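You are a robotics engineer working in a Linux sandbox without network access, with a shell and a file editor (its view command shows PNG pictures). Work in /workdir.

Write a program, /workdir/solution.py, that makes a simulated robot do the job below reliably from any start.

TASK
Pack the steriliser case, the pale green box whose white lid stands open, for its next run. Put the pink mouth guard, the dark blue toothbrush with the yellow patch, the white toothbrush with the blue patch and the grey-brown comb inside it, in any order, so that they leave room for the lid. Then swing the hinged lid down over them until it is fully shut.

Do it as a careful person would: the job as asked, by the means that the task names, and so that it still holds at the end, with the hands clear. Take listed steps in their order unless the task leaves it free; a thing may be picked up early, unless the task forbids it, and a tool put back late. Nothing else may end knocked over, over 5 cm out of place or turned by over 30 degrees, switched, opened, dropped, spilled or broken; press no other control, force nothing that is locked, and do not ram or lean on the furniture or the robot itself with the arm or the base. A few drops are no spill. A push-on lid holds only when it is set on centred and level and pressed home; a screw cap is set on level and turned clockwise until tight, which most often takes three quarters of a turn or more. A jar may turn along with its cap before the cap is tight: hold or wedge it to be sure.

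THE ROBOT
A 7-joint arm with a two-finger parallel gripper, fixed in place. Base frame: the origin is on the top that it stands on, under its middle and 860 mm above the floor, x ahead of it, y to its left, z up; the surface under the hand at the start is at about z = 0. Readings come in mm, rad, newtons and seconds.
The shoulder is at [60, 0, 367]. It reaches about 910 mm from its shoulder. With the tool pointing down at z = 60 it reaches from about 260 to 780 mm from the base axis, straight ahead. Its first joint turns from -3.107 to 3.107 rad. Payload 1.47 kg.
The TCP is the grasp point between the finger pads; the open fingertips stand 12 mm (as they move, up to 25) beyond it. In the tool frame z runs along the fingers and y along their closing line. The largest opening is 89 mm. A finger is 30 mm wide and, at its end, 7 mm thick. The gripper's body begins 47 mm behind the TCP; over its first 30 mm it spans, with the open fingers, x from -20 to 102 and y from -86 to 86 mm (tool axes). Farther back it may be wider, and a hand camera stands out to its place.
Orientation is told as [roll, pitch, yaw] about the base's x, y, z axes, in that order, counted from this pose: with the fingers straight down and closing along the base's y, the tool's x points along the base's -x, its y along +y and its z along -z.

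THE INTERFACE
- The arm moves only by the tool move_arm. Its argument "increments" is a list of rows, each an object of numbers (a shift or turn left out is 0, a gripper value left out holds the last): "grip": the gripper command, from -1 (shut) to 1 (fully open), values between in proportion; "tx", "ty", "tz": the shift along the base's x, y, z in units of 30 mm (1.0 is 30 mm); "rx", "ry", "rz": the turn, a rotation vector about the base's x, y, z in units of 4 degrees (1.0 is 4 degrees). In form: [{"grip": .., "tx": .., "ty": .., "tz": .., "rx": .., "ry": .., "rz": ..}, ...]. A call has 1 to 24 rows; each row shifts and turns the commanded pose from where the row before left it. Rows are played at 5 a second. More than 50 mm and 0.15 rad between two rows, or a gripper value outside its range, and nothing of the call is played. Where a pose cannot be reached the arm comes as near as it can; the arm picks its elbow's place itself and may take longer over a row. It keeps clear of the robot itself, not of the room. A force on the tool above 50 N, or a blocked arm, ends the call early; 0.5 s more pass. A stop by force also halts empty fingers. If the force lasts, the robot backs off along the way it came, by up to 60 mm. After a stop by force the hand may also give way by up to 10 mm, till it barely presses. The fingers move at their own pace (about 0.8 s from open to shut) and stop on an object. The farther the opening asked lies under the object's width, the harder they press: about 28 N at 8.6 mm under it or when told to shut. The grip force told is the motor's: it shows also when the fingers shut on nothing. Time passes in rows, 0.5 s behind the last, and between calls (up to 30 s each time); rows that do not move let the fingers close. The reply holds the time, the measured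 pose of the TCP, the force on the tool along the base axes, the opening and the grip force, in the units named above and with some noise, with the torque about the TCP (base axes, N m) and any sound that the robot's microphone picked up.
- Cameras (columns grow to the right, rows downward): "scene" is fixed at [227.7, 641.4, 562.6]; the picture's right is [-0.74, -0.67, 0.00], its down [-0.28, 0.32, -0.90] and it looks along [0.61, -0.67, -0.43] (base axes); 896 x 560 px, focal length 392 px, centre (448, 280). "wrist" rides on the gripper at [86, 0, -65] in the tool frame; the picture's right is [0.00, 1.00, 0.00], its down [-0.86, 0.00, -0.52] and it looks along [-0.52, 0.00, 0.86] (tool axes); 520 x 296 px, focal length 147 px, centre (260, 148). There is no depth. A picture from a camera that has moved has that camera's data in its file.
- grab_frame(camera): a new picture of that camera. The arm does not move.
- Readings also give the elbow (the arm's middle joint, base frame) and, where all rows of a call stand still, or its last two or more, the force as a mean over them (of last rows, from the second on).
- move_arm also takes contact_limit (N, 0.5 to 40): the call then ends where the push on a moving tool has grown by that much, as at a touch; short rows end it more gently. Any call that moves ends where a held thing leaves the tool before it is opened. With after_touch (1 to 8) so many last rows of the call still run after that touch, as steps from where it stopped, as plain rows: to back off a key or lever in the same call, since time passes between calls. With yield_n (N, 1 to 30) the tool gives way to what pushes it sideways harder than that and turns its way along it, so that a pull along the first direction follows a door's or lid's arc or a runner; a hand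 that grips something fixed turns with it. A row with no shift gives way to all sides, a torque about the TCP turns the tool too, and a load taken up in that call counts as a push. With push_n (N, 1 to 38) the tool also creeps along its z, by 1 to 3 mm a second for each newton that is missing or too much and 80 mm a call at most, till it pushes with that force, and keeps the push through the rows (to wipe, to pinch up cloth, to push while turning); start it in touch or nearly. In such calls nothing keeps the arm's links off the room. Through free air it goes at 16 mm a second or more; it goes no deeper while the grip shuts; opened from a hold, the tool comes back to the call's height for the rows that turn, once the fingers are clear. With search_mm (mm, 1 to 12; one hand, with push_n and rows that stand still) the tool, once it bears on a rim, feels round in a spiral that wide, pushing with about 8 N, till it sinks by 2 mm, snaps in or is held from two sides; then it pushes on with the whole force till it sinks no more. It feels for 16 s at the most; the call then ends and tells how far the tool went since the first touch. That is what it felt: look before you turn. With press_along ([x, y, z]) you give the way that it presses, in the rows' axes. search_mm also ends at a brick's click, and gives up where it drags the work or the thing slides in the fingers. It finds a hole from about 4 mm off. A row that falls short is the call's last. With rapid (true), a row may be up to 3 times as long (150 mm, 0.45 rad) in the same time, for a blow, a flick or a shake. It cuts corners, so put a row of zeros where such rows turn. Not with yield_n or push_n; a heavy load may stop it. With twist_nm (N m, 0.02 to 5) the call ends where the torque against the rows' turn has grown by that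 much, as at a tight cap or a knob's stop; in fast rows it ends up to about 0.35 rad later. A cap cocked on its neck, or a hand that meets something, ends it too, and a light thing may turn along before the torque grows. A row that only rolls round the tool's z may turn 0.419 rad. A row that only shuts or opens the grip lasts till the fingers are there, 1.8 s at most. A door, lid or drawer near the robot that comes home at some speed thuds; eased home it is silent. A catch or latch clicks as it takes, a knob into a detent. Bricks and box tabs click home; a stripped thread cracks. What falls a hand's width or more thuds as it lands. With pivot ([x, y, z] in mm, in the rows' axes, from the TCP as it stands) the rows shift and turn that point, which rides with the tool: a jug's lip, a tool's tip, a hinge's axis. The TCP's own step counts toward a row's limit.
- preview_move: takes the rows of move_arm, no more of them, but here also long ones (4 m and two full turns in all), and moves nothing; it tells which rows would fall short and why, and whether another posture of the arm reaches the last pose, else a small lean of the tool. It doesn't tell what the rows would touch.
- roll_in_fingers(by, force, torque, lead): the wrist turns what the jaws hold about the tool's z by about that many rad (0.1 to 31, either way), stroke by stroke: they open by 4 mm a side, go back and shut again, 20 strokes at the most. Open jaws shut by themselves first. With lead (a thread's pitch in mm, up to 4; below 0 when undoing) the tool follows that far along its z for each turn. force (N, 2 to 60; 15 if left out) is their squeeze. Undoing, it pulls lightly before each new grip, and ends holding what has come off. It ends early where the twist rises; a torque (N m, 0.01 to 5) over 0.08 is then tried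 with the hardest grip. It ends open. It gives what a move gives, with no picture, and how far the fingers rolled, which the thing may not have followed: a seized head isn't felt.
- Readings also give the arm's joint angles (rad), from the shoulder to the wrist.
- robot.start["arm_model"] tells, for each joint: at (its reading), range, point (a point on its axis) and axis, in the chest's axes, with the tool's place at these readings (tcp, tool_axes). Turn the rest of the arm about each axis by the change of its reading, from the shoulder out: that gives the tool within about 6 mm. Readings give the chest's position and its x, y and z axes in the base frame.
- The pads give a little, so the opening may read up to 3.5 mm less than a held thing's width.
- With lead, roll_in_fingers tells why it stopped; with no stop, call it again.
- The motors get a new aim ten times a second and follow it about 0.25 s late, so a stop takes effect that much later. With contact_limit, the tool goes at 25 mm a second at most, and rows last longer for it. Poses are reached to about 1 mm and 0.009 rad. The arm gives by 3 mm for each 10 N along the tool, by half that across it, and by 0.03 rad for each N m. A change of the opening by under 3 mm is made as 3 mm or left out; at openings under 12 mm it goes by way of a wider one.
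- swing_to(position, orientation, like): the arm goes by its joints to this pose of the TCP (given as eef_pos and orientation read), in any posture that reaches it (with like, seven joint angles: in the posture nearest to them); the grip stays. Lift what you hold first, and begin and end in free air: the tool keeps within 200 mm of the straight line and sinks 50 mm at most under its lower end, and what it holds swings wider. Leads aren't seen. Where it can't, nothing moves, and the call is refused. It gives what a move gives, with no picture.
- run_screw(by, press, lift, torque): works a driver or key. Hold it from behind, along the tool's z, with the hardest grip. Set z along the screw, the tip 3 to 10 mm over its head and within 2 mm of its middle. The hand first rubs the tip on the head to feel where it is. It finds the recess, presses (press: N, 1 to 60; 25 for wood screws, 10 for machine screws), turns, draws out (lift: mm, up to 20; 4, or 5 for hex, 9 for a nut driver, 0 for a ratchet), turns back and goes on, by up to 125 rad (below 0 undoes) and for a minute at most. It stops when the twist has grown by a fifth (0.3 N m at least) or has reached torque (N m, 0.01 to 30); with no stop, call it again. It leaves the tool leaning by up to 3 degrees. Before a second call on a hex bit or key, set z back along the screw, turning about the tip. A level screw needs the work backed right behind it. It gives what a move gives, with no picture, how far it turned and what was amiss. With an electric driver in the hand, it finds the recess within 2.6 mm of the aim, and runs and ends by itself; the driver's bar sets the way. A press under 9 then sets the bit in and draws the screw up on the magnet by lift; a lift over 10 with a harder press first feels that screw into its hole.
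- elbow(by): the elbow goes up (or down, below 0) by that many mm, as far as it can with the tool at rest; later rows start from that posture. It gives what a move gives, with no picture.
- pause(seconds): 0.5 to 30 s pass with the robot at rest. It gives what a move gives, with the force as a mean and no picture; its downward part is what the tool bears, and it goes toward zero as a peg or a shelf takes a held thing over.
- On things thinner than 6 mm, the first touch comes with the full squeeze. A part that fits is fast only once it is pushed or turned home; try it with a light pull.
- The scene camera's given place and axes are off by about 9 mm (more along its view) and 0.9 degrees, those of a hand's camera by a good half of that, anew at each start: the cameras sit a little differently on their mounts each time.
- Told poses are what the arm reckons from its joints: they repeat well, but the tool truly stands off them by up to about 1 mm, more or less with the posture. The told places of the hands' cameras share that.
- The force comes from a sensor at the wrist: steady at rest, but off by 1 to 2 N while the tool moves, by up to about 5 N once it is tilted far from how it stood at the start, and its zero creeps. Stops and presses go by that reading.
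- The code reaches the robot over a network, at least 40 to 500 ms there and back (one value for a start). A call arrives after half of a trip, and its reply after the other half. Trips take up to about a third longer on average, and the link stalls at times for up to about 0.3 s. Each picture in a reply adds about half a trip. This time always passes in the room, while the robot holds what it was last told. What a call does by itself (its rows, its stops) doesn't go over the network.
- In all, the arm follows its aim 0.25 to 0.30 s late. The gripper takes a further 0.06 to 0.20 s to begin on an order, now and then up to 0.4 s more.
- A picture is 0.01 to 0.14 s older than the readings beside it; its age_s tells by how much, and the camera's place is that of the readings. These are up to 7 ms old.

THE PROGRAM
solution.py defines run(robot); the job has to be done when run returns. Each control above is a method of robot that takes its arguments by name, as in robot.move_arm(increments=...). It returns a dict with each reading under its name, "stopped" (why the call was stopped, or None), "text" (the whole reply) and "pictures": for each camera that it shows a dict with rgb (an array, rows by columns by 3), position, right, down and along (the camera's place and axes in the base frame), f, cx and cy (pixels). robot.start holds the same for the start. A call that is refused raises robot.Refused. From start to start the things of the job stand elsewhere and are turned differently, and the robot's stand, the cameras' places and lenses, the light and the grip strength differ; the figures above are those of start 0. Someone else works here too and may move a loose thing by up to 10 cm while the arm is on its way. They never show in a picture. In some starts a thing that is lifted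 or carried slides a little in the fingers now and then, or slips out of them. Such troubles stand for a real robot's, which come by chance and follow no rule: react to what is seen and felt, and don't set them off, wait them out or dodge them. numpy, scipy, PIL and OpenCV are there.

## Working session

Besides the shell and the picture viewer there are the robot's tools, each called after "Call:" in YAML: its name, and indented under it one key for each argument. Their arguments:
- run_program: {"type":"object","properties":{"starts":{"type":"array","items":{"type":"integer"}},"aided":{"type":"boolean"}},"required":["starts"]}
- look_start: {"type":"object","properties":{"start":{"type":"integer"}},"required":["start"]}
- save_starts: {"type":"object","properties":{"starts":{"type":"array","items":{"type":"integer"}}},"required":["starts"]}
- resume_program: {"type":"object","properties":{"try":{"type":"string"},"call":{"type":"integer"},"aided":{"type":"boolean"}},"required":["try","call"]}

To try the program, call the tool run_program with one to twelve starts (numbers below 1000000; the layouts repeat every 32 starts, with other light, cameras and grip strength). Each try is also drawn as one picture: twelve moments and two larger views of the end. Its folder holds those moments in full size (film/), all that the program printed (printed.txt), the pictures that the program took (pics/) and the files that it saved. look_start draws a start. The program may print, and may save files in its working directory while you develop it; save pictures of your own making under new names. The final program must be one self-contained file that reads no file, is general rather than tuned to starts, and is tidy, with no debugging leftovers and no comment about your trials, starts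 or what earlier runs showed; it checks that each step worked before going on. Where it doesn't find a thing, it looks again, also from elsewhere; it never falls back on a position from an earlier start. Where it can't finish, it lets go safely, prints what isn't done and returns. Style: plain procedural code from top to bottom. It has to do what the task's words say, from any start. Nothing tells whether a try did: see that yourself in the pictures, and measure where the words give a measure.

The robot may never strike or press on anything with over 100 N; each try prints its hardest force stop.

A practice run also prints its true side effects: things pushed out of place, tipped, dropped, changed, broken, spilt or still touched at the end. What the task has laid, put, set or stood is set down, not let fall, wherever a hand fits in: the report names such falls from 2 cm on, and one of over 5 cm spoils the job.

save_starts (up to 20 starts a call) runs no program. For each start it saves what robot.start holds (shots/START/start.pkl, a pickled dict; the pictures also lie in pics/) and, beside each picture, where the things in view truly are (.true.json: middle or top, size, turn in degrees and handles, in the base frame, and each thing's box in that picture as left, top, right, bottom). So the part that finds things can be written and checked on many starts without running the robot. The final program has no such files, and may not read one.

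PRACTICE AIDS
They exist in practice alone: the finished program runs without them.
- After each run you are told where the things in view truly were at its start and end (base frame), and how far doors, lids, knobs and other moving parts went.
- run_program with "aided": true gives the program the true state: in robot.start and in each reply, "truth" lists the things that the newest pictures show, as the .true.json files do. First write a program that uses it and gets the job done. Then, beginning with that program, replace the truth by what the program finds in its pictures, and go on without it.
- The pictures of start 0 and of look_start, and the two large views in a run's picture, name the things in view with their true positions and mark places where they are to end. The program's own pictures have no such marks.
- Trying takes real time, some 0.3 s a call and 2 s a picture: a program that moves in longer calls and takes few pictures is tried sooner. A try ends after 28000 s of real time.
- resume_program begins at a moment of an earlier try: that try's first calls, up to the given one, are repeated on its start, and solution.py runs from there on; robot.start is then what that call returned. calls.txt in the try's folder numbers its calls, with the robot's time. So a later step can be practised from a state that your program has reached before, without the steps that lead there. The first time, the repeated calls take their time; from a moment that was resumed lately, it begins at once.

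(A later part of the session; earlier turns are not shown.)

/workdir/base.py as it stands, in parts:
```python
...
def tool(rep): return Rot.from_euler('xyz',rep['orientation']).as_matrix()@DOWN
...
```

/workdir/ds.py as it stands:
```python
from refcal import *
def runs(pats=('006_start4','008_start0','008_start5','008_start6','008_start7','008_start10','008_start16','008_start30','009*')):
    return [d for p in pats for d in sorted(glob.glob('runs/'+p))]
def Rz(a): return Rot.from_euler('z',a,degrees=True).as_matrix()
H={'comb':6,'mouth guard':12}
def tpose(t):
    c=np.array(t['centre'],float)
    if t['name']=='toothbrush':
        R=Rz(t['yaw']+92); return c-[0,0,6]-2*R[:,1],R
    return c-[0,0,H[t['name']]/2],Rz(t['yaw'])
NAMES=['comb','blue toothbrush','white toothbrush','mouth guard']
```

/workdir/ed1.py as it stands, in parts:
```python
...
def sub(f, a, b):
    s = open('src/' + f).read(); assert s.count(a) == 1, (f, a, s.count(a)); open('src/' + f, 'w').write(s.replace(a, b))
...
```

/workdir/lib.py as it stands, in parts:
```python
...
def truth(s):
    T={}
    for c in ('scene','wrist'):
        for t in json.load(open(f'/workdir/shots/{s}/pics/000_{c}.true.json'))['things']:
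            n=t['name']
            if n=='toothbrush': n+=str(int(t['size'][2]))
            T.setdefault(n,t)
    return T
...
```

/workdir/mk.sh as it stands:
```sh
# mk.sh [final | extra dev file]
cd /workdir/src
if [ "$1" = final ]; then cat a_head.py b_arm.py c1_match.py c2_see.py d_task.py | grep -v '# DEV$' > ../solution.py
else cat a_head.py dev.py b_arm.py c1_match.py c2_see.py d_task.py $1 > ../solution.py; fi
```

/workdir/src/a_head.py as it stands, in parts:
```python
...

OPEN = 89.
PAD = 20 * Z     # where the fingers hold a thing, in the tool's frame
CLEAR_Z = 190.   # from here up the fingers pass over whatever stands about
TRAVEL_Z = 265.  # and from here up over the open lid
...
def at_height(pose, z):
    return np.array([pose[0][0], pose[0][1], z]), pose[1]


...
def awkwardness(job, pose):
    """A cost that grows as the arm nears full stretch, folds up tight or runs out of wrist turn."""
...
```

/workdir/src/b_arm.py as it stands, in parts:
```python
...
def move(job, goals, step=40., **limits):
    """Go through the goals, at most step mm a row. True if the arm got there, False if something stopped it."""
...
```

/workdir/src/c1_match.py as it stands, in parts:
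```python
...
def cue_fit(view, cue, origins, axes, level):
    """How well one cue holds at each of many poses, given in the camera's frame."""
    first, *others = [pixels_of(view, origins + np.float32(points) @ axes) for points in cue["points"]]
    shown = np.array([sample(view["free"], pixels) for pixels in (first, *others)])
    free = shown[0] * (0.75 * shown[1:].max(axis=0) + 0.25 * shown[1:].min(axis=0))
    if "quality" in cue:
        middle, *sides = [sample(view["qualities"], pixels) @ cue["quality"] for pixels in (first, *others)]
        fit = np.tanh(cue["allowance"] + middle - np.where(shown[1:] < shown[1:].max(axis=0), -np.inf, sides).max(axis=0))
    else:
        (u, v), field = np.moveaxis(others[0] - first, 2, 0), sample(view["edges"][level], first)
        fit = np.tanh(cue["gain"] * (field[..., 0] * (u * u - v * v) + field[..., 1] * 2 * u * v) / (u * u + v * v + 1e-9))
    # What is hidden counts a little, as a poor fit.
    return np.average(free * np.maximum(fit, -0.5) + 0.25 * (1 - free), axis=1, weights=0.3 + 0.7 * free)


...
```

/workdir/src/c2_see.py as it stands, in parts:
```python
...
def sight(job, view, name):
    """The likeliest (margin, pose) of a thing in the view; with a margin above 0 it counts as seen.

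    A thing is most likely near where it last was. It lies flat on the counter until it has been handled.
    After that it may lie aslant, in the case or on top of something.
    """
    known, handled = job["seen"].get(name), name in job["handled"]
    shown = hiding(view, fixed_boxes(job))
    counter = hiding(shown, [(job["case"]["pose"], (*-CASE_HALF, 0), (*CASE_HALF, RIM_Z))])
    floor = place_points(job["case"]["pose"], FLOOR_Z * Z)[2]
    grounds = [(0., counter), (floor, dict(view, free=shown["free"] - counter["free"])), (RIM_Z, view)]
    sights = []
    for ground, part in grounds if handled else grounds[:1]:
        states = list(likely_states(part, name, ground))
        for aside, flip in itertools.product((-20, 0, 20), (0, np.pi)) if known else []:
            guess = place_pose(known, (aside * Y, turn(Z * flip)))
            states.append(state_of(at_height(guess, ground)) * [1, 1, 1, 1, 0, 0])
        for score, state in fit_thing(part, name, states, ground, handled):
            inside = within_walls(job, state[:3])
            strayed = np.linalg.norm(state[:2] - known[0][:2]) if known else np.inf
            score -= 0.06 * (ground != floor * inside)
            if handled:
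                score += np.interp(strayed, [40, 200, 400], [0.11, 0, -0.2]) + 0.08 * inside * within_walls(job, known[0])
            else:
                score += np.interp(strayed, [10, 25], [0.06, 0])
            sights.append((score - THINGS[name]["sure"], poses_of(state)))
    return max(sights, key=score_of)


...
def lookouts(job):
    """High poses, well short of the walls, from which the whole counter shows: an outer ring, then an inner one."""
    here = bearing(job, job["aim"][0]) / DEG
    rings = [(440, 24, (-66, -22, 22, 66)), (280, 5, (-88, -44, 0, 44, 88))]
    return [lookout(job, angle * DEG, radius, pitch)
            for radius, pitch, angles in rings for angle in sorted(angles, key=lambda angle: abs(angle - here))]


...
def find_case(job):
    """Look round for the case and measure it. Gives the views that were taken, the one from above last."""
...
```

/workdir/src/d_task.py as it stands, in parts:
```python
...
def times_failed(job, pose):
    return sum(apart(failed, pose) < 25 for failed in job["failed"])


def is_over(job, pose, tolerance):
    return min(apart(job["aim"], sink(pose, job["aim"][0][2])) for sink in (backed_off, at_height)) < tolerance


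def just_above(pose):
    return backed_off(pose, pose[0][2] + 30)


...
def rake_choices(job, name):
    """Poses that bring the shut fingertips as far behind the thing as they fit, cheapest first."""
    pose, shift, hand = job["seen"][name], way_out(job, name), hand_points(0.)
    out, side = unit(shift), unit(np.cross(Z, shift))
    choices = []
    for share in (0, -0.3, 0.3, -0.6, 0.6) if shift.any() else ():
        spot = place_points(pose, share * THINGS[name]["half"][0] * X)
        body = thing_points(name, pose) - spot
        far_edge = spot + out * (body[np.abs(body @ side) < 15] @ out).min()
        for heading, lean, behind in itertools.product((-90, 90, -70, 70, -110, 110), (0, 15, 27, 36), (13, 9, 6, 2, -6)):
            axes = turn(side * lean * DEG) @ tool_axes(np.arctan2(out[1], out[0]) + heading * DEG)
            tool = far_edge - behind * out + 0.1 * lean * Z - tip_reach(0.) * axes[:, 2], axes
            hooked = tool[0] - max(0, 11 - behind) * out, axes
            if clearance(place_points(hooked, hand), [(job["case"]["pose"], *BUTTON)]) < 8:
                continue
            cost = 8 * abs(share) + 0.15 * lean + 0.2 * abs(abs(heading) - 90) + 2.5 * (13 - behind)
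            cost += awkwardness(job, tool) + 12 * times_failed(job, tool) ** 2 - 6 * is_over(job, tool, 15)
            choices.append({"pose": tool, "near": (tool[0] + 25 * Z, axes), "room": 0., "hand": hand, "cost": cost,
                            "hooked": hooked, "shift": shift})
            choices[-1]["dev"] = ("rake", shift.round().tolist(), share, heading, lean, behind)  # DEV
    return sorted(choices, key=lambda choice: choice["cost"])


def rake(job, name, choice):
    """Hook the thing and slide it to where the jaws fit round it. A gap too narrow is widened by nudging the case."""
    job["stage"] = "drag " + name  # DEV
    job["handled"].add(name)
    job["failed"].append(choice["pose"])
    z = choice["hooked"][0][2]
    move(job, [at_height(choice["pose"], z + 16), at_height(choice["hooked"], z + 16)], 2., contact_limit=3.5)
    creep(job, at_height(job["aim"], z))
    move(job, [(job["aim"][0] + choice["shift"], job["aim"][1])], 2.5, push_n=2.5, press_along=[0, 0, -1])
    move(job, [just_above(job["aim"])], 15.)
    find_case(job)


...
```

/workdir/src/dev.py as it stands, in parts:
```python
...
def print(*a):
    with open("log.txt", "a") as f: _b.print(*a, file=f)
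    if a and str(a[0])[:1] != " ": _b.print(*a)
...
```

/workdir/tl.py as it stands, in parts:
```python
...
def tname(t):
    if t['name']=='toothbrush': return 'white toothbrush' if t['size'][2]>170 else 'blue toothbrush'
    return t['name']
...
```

View /workdir/v/m.jpg

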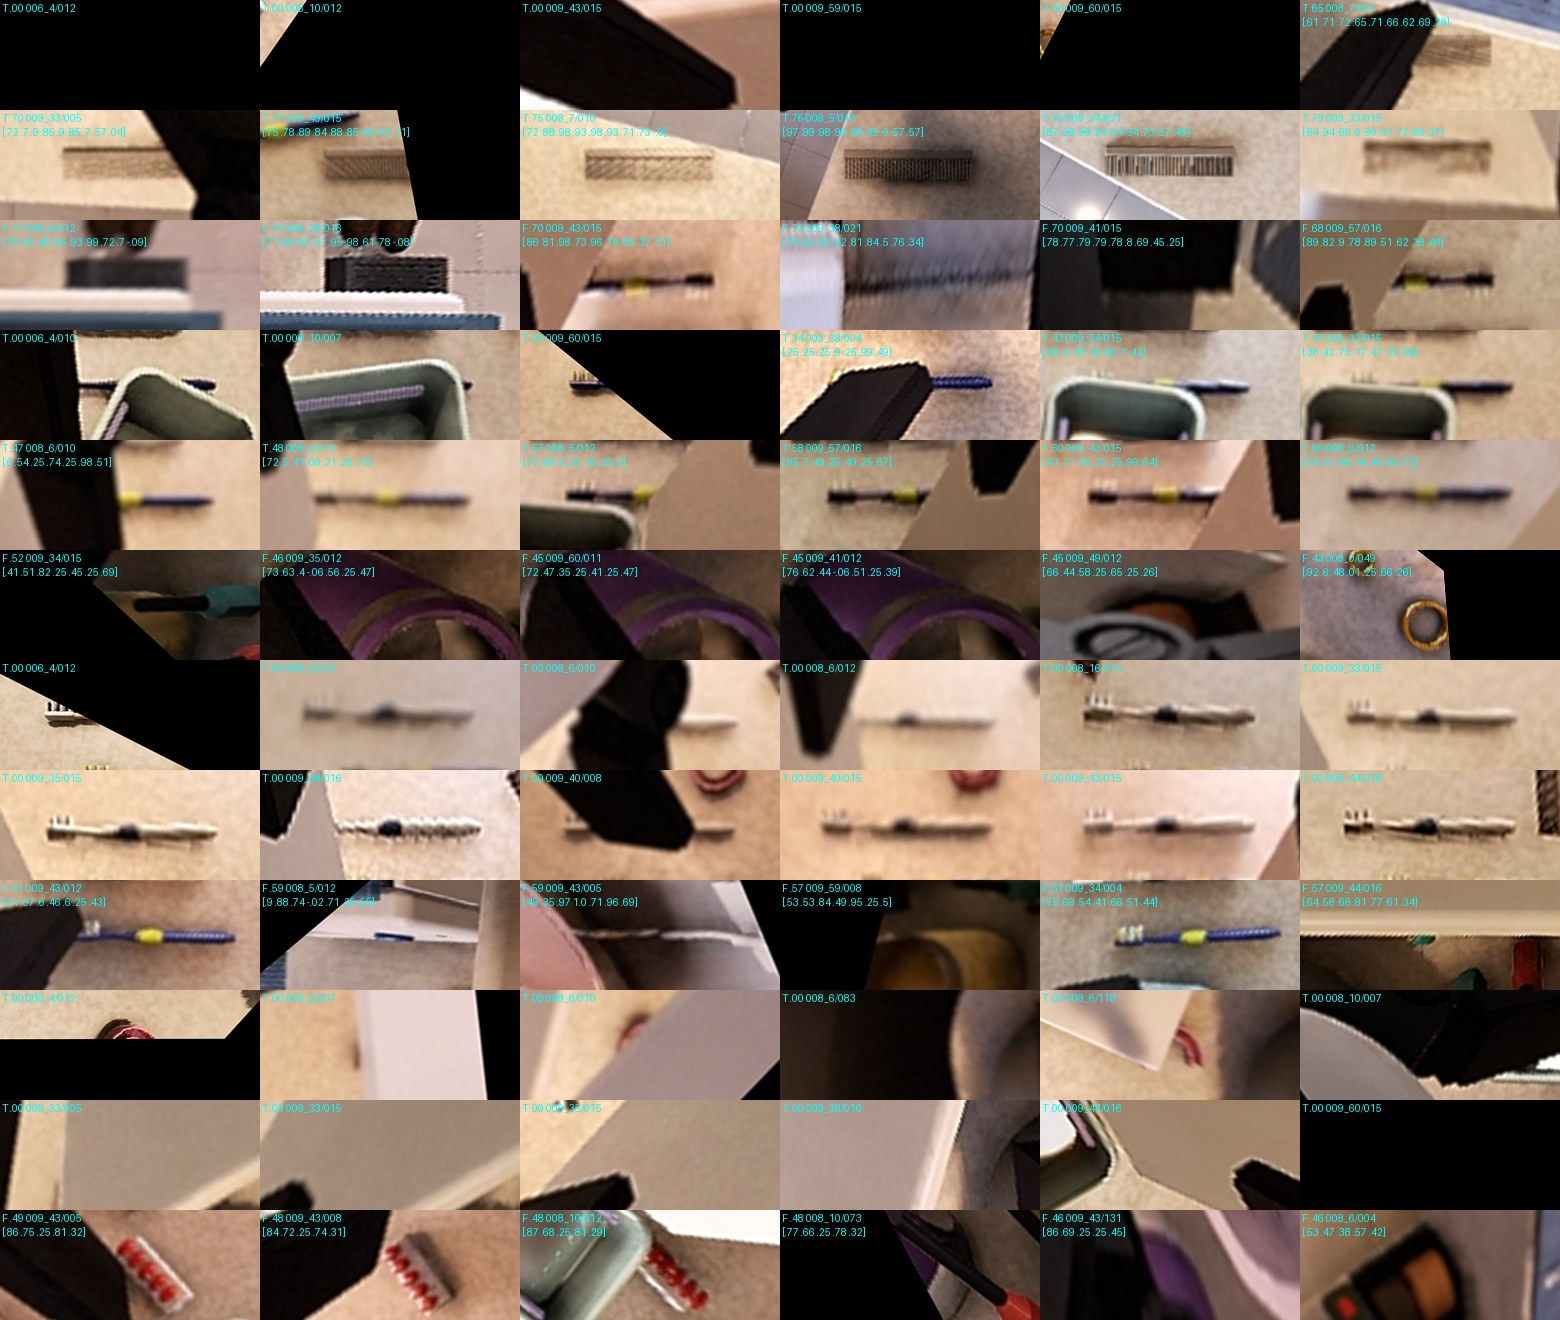

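```bash
cd /workdir && cp src/c1_match.py /tmp/c1.bak && sed -i 's/(0.75 \* shown\[1:\].max(axis=0) + 0.25 \* shown\[1:\].min(axis=0))/(0.0 * shown[1:].max(axis=0) + 1.0 * shown[1:].min(axis=0))/' src/c1_match.py && ./py t_det.py comb,white survey,case,hover 2>&1 | tail -12; cp /tmp/c1.bak src/c1_match.py; cat vz.py; ls runs | tr '\n' ' '
```

```text
time 36.49247741699219 203
comb 67 
 true [0.   0.   0.71 0.82 0.85 0.88 0.89 0.9  0.91] 
 false [0.48 0.52 0.54 0.56 0.58 0.62 0.63 0.65 0.77]
 per run [('start6', 0.87, 0.77), ('start38', 0.88, 0.73), ('start34', 0.84, 0.64), ('start43', 0.91, 0.7)]
 err [-0.4  0.8 -0.1] [2.1 2.9 0.6] [ 7.4 10.7  1.7]
white toothbrush 83 
 true [0.   0.   0.   0.37 0.73 0.81 0.84 0.84 0.86] 
 false [0.32 0.35 0.36 0.4  0.43 0.46 0.53 0.54 0.61]
 per run [('start43', 0.82, 0.61), ('start6', 0.77, 0.54), ('start4', 0.74, 0.5), ('start5', 0.84, 0.59)]
 err [-0.   0.2  0.4] [2.3 1.9 1.7] [ 7.6  4.8 11.5]
from ds import *
import time
G={}
def loadsrc(*parts):
    exec(''.join(open(f'/workdir/src/{p}.py').read() for p in ('a_head','b_arm')+parts),G); return G
def fake_start(d):
    p=loadpic(d+'/pics/000_wrist.png'); s0=load(0)
    mount=G['local_pose'](G['camera_pose'](s0['pictures']['wrist']),G['measured_pose'](s0))
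    t=G['place_pose'](G['camera_pose'](p),mount)
    return {'pictures':{'wrist':p},'eef_pos':t[0],'orientation':Rot.from_matrix(t[1]@np.diag([-1,1,-1.])).as_euler('xyz')},mount
def fcal(d):
    l=[l for l in looks(d) if l['camera']=='wrist'][0]
    return G['camera_correction'](fake_start(d)[0],loadpic(l['file']))

def tcase(T):
    b,l=T['UV steriliser'],T['UV steriliser lid']; x=-np.array(l['axis'])
    R=Rz(np.degrees(np.arctan2(x[1],x[0])))@G['turn'](-G['Y']*x[2])
    return {'pose':(np.array(b['centre'])-35*R[:,2],R),'lid':np.radians(l['now'])}
def walk(d,stages):
    c=fcal(d)[1]; T={}; mount=fake_start(d)[1]
    for n,t in truth(int(d.split('start')[1])%32).items(): T[tname(t)]=t
    for l in looks(d):
        now={tname(t):t for t in l['truth']}; T.update(now)
        if l['camera']!='wrist' or l['stage'].split()[0] not in stages: continue
        p=loadpic(l['file']); l['tool']=G['place_pose'](G['camera_pose'](p),mount); l['c']=c
        yield l,dict(G['without_hand'](G['make_view'](p,c),l['tool'],l['width']),tool=l['tool']),dict(T),now
q=lambda x:np.percentile(x,[0,5,10,25,50,75,90,95,100]).round(2)
def overlay(l,v,items,K=1):
    im=cv2.resize(loadpic(l['file'])['rgb'],None,fx=K,fy=K,interpolation=cv2.INTER_CUBIC)
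    for n,pose in items:
        for cue in G['MODELS'][n][0]:
            for u in G['pixels_of'](v,G['local_points'](v['pose'],G['place_points'](pose,cue['points'][0]))):
                if abs(u).max()<2000: cv2.circle(im,tuple(int(a) for a in (u+.5)*K),1,(255,0,0) if 'quality' in cue else (0,255,0),-1)
    return im
def short(l): return l['file'][5:-10].replace('start','').replace('/pics','')
003_start0 004_start4 005_start4 006_start4 007_start4 008_start0 008_start10 008_start16 008_start25 008_start30 008_start5 008_start6 008_start7 009_start33 009_start34 009_start35 009_start38 009_start40 009_start41 009_start43 009_start44 009_start49 009_start57 009_start59 009_start60 010_start44 011_start44 012_start44 013_start44 014_start64 014_start65 014_start66 014_start70 014_start76 014_start77 014_start85 014_start89 014_start90 014_start91 014_start93 014_start95 015_start66 016_start66 017_start66 018_start66 019_start95 020_start30 020_start4 020_start5 020_start6 021_start7 022_start13 022_start3 022_start8 022_start9 
```

```bash
cd /workdir && cat > t_false.py <<'E'
import sys; sys.argv=['','comb','survey,case,hover']
from t_det import *
if __name__=='__main__':
    A=sum(Pool(2).map(work,runs()),[])
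    for r in sorted(A,key=lambda r:-r['bad'][0])[:12]: print(round(r['bad'][0],2),r['file'][5:-10],r['stage'],r['bad'][1][:2].round(),round(np.hypot(r['bad'][1][0]-60,r['bad'][1][1])))
    D=[]
    for s in range(32):
        T={tname(t):t for t in truth(s).values()}
        c=np.array(T['UV steriliser']['centre'][:2])
        for n in NAMES:
            if n in T:
                p=np.array(T[n]['centre'][:2]); D.append((np.linalg.norm(p-c),np.hypot(p[0]-60,p[1]),np.degrees(np.arctan2(p[1],p[0]-60))))
    D=np.array(D); print(np.percentile(D,[0,5,50,95,100],axis=0).round())
E
./py t_false.py
```

```text
0.77 008_start6/pics/012 case [ 898. -315.] 895
0.73 009_start38/pics/016 case [ 913. -313.] 908
0.7 009_start43/pics/015 case [524. -62.] 468
0.7 009_start38/pics/021 hover comb [ 496. -612.] 751
0.7 009_start41/pics/015 case [ 22. 162.] 167
0.68 009_start57/pics/016 case [ 293. -377.] 444
0.68 008_start0/pics/004 survey [114. 105.] 118
0.65 009_start60/pics/015 case [ 39. 158.] 159
0.65 008_start30/pics/016 hover comb [-110.   31.] 173
0.64 009_start35/pics/005 survey [-136.  611.] 641
0.64 009_start59/pics/005 survey [354.  15.] 295
0.64 009_start34/pics/008 survey [344. 335.] 439
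[[125. 153. -79.]
 [164. 199. -49.]
 [285. 420.  40.]
 [432. 632.  68.]
 [468. 731.  81.]]
```

```bash
cd /workdir && grep -n "drag .* e3[0-9]\.[0-9]" runs/022_*/log.txt | head; for d in runs/022_start8; do ls $d; grep -n -B4 -A3 "drag .* e3[0-9]\.[0-9]" $d/log.txt | cut -c1-170 | head -40; done
```

```text
runs/022_start3/log.txt:80:   t188 drag comb p[583, 202, 35] e32.5 w0.0 F[0.8, -0.5, -0.8] q[0.4, 1.6, -0.2, 0.4, 0.2, 1.9, 1.2]  
runs/022_start3/log.txt:383:   t904 drag white toothbrush p[540, 292, 37] e36.7 w0.0 F[0.4, -0.1, -1.2] q[0.7, 1.5, -0.5, 0.5, 0.4, 1.8, 1.3]  
calls.txt
film
film.png
log.txt
looks.pkl
pics
printed.txt
solution.py
```

```bash
cd /workdir && sed -n 74,84p runs/022_start3/log.txt | cut -c1-170; grep -n " 18[5-9]\.\| 19[0-1]\." runs/022_start3/calls.txt | cut -c1-300 | head; head -3 runs/022_start3/calls.txt | cut -c1-300
```

```text
   preview: would fall short: row 3, 4 (row 3: the arm is stretched; short by 81.0 mm and 0.0 rad; another posture of the arm reaches the last pose)
  grasp comb ('rake', [42.0, 15.0, 0.0], -0.3, -70, 36, -6, 5) 82.9 twist -71
   t178 drag comb p[563, 195, 42] e0.8 w0.0 F[0.8, -0.5, -1.3] q[0.5, 1.3, -0.3, 0.9, 0.2, 1.6, 1.1]  
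   t182 drag comb p[563, 195, 31] e5.5 w0.0 F[1.4, -0.5, -0.7] q[0.5, 1.3, -0.3, 0.9, 0.2, 1.6, 1.1]  TOUCH
   t184 drag comb p[563, 195, 31] e6.9 w0.0 F[1.0, -0.6, -0.3] q[0.5, 1.3, -0.3, 0.9, 0.2, 1.6, 1.1]  TOUCH
   t187 drag comb p[581, 201, 31] e26.4 w0.0 F[0.0, -0.6, 1.9] q[0.4, 1.5, -0.2, 0.5, 0.2, 1.8, 1.2]  
   t188 drag comb p[583, 202, 35] e32.5 w0.0 F[0.8, -0.5, -0.8] q[0.4, 1.6, -0.2, 0.4, 0.2, 1.9, 1.2]  
   preview: would fall short: row 1, 2, 3 (row 1: the arm is stretched; short by 93.0 mm and 0.0 rad; another posture of the arm reaches the last pose)
   t193 lost comb p[550, 210, 191] e1.8 w0.0 F[-0.3, 0.1, 0.1] q[0.4, 0.4, 0.0, 2.0, -0.0, 0.8, 0.0]  
   t196 lost comb p[550, 210, 191] e0.9 w88.8 F[-0.1, 0.0, 0.1] q[0.4, 0.4, 0.0, 2.0, -0.0, 0.8, 0.0]  
  see#13 lost: comb 0.22 [566, 219, 3] [136, 0, 0] err [-1, 1, 0] t0
69:69 186.6 s move_arm
70:70 187.8 s move_arm
71:71 188.4 s preview_move
72:72 188.8 s preview_move
1 3.6 s swing_to
2 5.9 s preview_move
3 7.9 s move_arm
```

```bash
cd /workdir && cat > e.py <<'E'
from ed1 import *
sub('src/a_head.py', 'OPEN = 89.\n', 'OPEN = 89.\nREACH = 800.     # no grasp is possible farther than this from the arm\'s first axis\n')
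sub('src/c2_see.py', "            score -= 0.06 * (ground != floor * inside)\n", "            score -= 0.06 * (ground != floor * inside) + (np.linalg.norm((state[:3] - job[\"shoulder\"])[:2]) > REACH)\n")
sub('src/d_task.py', "            cost += awkwardness(job, tool) + 12 * times_failed(job, tool) ** 2 - 6 * is_over(job, tool, 15)\n", "            cost += max(awkwardness(job, tool), awkwardness(job, (tool[0] + shift, axes)))\n            cost += 12 * times_failed(job, tool) ** 2 - 6 * is_over(job, tool, 15)\n")
sub('src/d_task.py', "    move(job, [just_above(job[\"aim\"])], 15.)\n    find_case(job)", "    move(job, [at_height(job[\"aim\"], z + 25)], 15.)\n    find_case(job)")
E
cat ed1.py | head -20; ./py e.py && sh mk.sh; cat mock.py | head -70
```

```text
import re
def sub(f, a, b):
    s = open('src/' + f).read(); assert s.count(a) == 1, (f, a, s.count(a)); open('src/' + f, 'w').write(s.replace(a, b))
def func(f, name, new):
    s = open('src/' + f).read()
    m = re.search(r'^def %s\(.*?(?=^\S|\Z)' % name, s, re.S | re.M) if 0 else re.search(r'^def %s\(.*?\n(?=\n\n\S|\n*\Z)' % name, s, re.S | re.M)
    open('src/' + f, 'w').write(s[:m.start()] + new.strip('\n') + '\n' + s[m.end():])
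Traceback (most recent call last):
  File "/workdir/e.py", line 2, in <module>
    sub('src/a_head.py', 'OPEN = 89.\n', 'OPEN = 89.\nREACH = 800.     # no grasp is possible farther than this from the arm\'s first axis\n')
  File "/workdir/ed1.py", line 3, in sub
    s = open('src/' + f).read(); assert s.count(a) == 1, (f, a, s.count(a)); open('src/' + f, 'w').write(s.replace(a, b))
FileNotFoundError: [Errno 2] No such file or directory: 'src/src/a_head.py'
import sys,os,runpy,time,numpy as np,copy
from lib import *
from base import tool,DOWN
from scipy.spatial.transform import Rotation as Rot
class R:
    class Refused(Exception): pass
    def __init__(s,k):
        s.start=load(k); s.T=list(truth(k).values()); s.start['truth']=s.T; s.p=np.array(s.start['eef_pos']); s.R=tool(s.start); s.w=88.8; s.t=0; s.held=None; s.n=0
    def rep(s):
        s.n+=1
        if s.held: s.held[0]['centre']=list(s.p+s.R@s.held[1])
        return {'eef_pos':list(s.p),'orientation':list(Rot.from_matrix(s.R@DOWN).as_euler('xyz')),'width':s.w,'stopped':None,'text':'','clock':s.t,'contact_force':0,'torque':0,'joint angles':[0],'truth':copy.deepcopy(s.T)}
    def move_arm(s,increments,**k):
        assert 1<=len(increments)<=24
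        for r in increments:
            d=30*np.array([r.get(a,0) for a in('tx','ty','tz')]); w=np.radians(4)*np.array([r.get(a,0) for a in('rx','ry','rz')])
            assert np.linalg.norm(d)<50 and np.linalg.norm(w)<.15,(d,w)
            s.p=s.p+d; s.R=Rot.from_rotvec(w).as_matrix()@s.R; s.t+=max(.2,np.linalg.norm(d)/25 if k else 0)
            if k.get('contact_limit',9)<1 and s.w==0 and s.p[2]<105: s.p-=d; return dict(s.rep(),stopped='as much as was asked')
            if 'grip' in r:
                s.pw=s.w; s.w=(r['grip']+1)*44.5; s.held=None
                if s.w==0:
                    for t in s.T:
                        if t['name'] in('comb','toothbrush','mouth guard') and np.linalg.norm(s.p+20*s.R[:,2]-t['centre'])<(62 if s.p[2]<45 else 0):
                            if s.held is None or np.linalg.norm(s.held[1]*[.2,1,1])>np.linalg.norm((t['centre']-s.p)@s.R*[.2,1,1]):
                                s.held=(t,(t['centre']-s.p)@s.R); s.w={'comb':30,'toothbrush':11,'mouth guard':58.8 if s.pw>40 else 15}[t['name']]
        s.t+=.8; return s.rep()
    def swing_to(s,position,orientation,like): s.p=np.array(position); s.R=tool({'orientation':orientation}); return s.rep()
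    def preview_move(s,increments):
        if len(increments)>24: raise s.Refused('long')
        return {}
    def grab_frame(s,camera): s.t+=1; return s.rep()
os.makedirs('/tmp/mock',exist_ok=True)
import vz
vz.loadsrc()
os.chdir('/tmp/mock')
for k in map(int,sys.argv[1:]):
    open('log.txt','w').close(); r=R(k); t=time.time(); G={}
    exec(compile(open('/workdir/solution.py').read(),'/workdir/solution.py','exec'),G)
    TT=lambda:{vz.tname(t):t for t in r.T}
    def look(job):
        G['JOB']=job; job['robot'].grab_frame(camera='wrist'); return {'tool':job['aim'],'pose':G['place_pose'](job['aim'],job['mount'])}
    def inview(v,P):
        c=G['local_points'](v['pose'],P); return bool((abs(c[:,:2])<c[:,2:]*[1.7,.9]).all() and np.linalg.norm(c,axis=1).max()<580)
    def sight(job,v,n):
        p=vz.tpose(TT()[n]); P=G['thing_points'](n,p)
        return (.2 if inview(v,P) and (G['in_sight'](job,v['tool'],P) or G['in_sight'](job,v['tool'],p[0]+5*G['Z']) and n in job['seen']) else -.3),p
    def search_case(v,known):
        c=vz.tcase(TT()); c['state']=np.r_[G['state_of'](c['pose']),c['lid']]
        return (.6 if inview(v,c['pose'][0][None]) else .3),c
    G.update(look=look,sight=sight,search_case=search_case,case_has_moved=lambda *a:False,fit_held=lambda v,n,p:p)
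    G['run'](r)
    print(k,'sim',round(r.t),'cpu',round(time.time()-t),'calls',r.n,'looks',len(G['_LOG']),flush=True); os.system(f'cp log.txt log{k}.txt; grep -E "RETRY|refused|no grasp" log.txt; grep "grasp mouth guard (" log.txt | tail -1')
```

```bash
cd /workdir && sed -i "s#'src/#'#" e.py && ./py e.py && sh mk.sh; (./py mock.py $(seq 0 15) 2>&1 | grep -v "is packed" | cut -c1-110 > /tmp/m1.txt &) ; sed 's#/tmp/mock#/tmp/mock2#g' mock.py > mock2.py;  ./py mock2.py $(seq 16 31) 2>&1 | grep -v "is packed" | cut -c1-110 > /tmp/m2.txt; sleep 15; cat /tmp/m1.txt /tmp/m2.txt | grep -v "grasp mouth" | tr '\n' ';'
```

```text
0 sim 316 cpu 15 calls 113 looks 20;1 sim 294 cpu 15 calls 112 looks 20;2 sim 303 cpu 15 calls 112 looks 21;3 sim 292 cpu 16 calls 108 looks 19;4 sim 290 cpu 18 calls 108 looks 19;5 sim 324 cpu 15 calls 115 looks 22;6 sim 294 cpu 16 calls 111 looks 20;7 sim 283 cpu 15 calls 106 looks 19;8 sim 289 cpu 15 calls 107 looks 19;9 sim 279 cpu 15 calls 106 looks 19;10 sim 268 cpu 19 calls 108 looks 20;11 sim 320 cpu 13 calls 112 looks 20;12 sim 296 cpu 14 calls 111 looks 20;13 sim 295 cpu 14 calls 108 looks 19;14 sim 275 cpu 14 calls 107 looks 19;15 sim 299 cpu 15 calls 108 looks 19;16 sim 297 cpu 15 calls 112 looks 20;17 sim 267 cpu 15 calls 107 looks 20;18 sim 303 cpu 14 calls 110 looks 19;19 sim 295 cpu 16 calls 108 looks 19;20 sim 308 cpu 16 calls 110 looks 20;21 sim 286 cpu 15 calls 107 looks 19;22 sim 282 cpu 15 calls 106 looks 19;23 sim 294 cpu 15 calls 109 looks 20;24 sim 281 cpu 15 calls 108 looks 20;25 sim 319 cpu 15 calls 113 looks 20;26 sim 306 cpu 17 calls 116 looks 22;Not done: the comb is not in the case.;Not done: the lid is not shut.;27 sim 282 cpu 13 calls 118 looks 38;28 sim 286 cpu 14 calls 107 looks 19;29 sim 290 cpu 15 calls 108 looks 19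;30 sim 270 cpu 18 calls 107 looks 19;31 sim 272 cpu 19 calls 106 looks 19;
```

```bash
cd /workdir && grep -v "^   t" /tmp/mock2/log27.txt | head -24 | cut -c1-120; ./py - <<'E'
from lib import *
import numpy as np
for s in range(32):
    for t in truth(s).values():
        if t['name'] in('comb','toothbrush','mouth guard'):
            p=t['centre']; r=np.hypot(p[0]-60,p[1])
            if r>620: print(s,t['name'],np.round(p),round(r),round(np.degrees(np.arctan2(p[1],p[0]-60))))
E
```

```text
  see#0 survey: case 0.60 [479, 134, 0] [-128.9, 0.0, 0.0, 100.1] err [0, 0, 0] 0.0
  see#1 case: case 0.60 [479, 134, 0] [-128.9, 0.0, 0.0, 100.1] err [0, 0, 0] 0.0
  see#1 case: blue toothbrush 0.20 [384, 313, 6] [45, 0, 0] err [0, -2, 0] t90
  see#1 case: mouth guard 0.20 [106, 288, 6] [67, 0, 0] err [0, 0, 0] t0
  see#1 case: white toothbrush 0.20 [316, 333, 6] [45, 0, 0] err [0, -2, 0] t90
  see#2 lost: comb -0.30 [441, 596, 3] [122, 0, 0] err [0, 0, 0] t0
  see#3 lost: comb -0.30 [441, 596, 3] [122, 0, 0] err [0, 0, 0] t0
  see#4 lost: comb -0.30 [441, 596, 3] [122, 0, 0] err [0, 0, 0] t0
  see#5 lost: comb -0.30 [441, 596, 3] [122, 0, 0] err [0, 0, 0] t0
  see#6 lost: comb -0.30 [441, 596, 3] [122, 0, 0] err [0, 0, 0] t0
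  see#7 lost: comb -0.30 [441, 596, 3] [122, 0, 0] err [0, 0, 0] t0
  see#8 lost: comb -0.30 [441, 596, 3] [122, 0, 0] err [0, 0, 0] t0
  see#9 lost: comb -0.30 [441, 596, 3] [122, 0, 0] err [0, 0, 0] t0
  see#10 lost: comb -0.30 [441, 596, 3] [122, 0, 0] err [0, 0, 0] t0
  see#11 lost: comb -0.30 [441, 596, 3] [122, 0, 0] err [0, 0, 0] t0
  see#12 lost: comb -0.30 [441, 596, 3] [122, 0, 0] err [0, 0, 0] t0
  see#13 lost: comb -0.30 [441, 596, 3] [122, 0, 0] err [0, 0, 0] t0
  grasp blue toothbrush ([12.0, 0.0], 0, 0, 0, 0, 51) 0.0 twist 1
  see#14 hover: blue toothbrush 0.20 [384, 313, 6] [45, 0, 0] err [0, -2, 0] t90
  grasp blue toothbrush ([12.0, 0.0], 0, 0, 0, 0, 51) -6.0 twist 1
  see#15 near: blue toothbrush 0.20 [384, 313, 6] [45, 0, 0] err [0, -2, 0] t90
  grasp blue toothbrush ([12.0, 0.0], 0, 0, 0, 0, 51) -6.0 twist 1
  release blue toothbrush (180, 0, -15, [-12.0, 14.0, 47.0], 7, 21, 12)
  way [[393.0, 321.0, 132.0], [467.0, 159.0, 132.0], [467.0, 159.0, 132.0], [467.0, 159.0, 132.0]]
0 comb [749.  34.   3.] 690 3
2 comb [389. 565.   3.] 654 60
5 comb [ 611. -481.    3.] 731 -41
8 comb [394. 537.   3.] 632 58
10 comb [426. 515.   3.] 632 55
11 comb [702.   8.   3.] 642 1
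24 comb [449. 558.   3.] 680 55
27 comb [441. 596.   3.] 707 57
```

```bash
cd /workdir && sed -i 's/rings = \[(440, 24, /rings = [(440, 32, /' src/c2_see.py && sh mk.sh && ./py mock.py 27 5 2>&1 | cut -c1-110
```

```text
The case is packed and its lid is shut.
27 sim 291 cpu 16 calls 113 looks 22
  grasp mouth guard ([21.0, -12.0], 105, 3, 0, -3, 11) 6.6 twist -86
The case is packed and its lid is shut.
5 sim 326 cpu 20 calls 116 looks 22
  grasp mouth guard ([3.0, -8.0], 60, 3, 0, 0, 52) -5.8 twist -12
```

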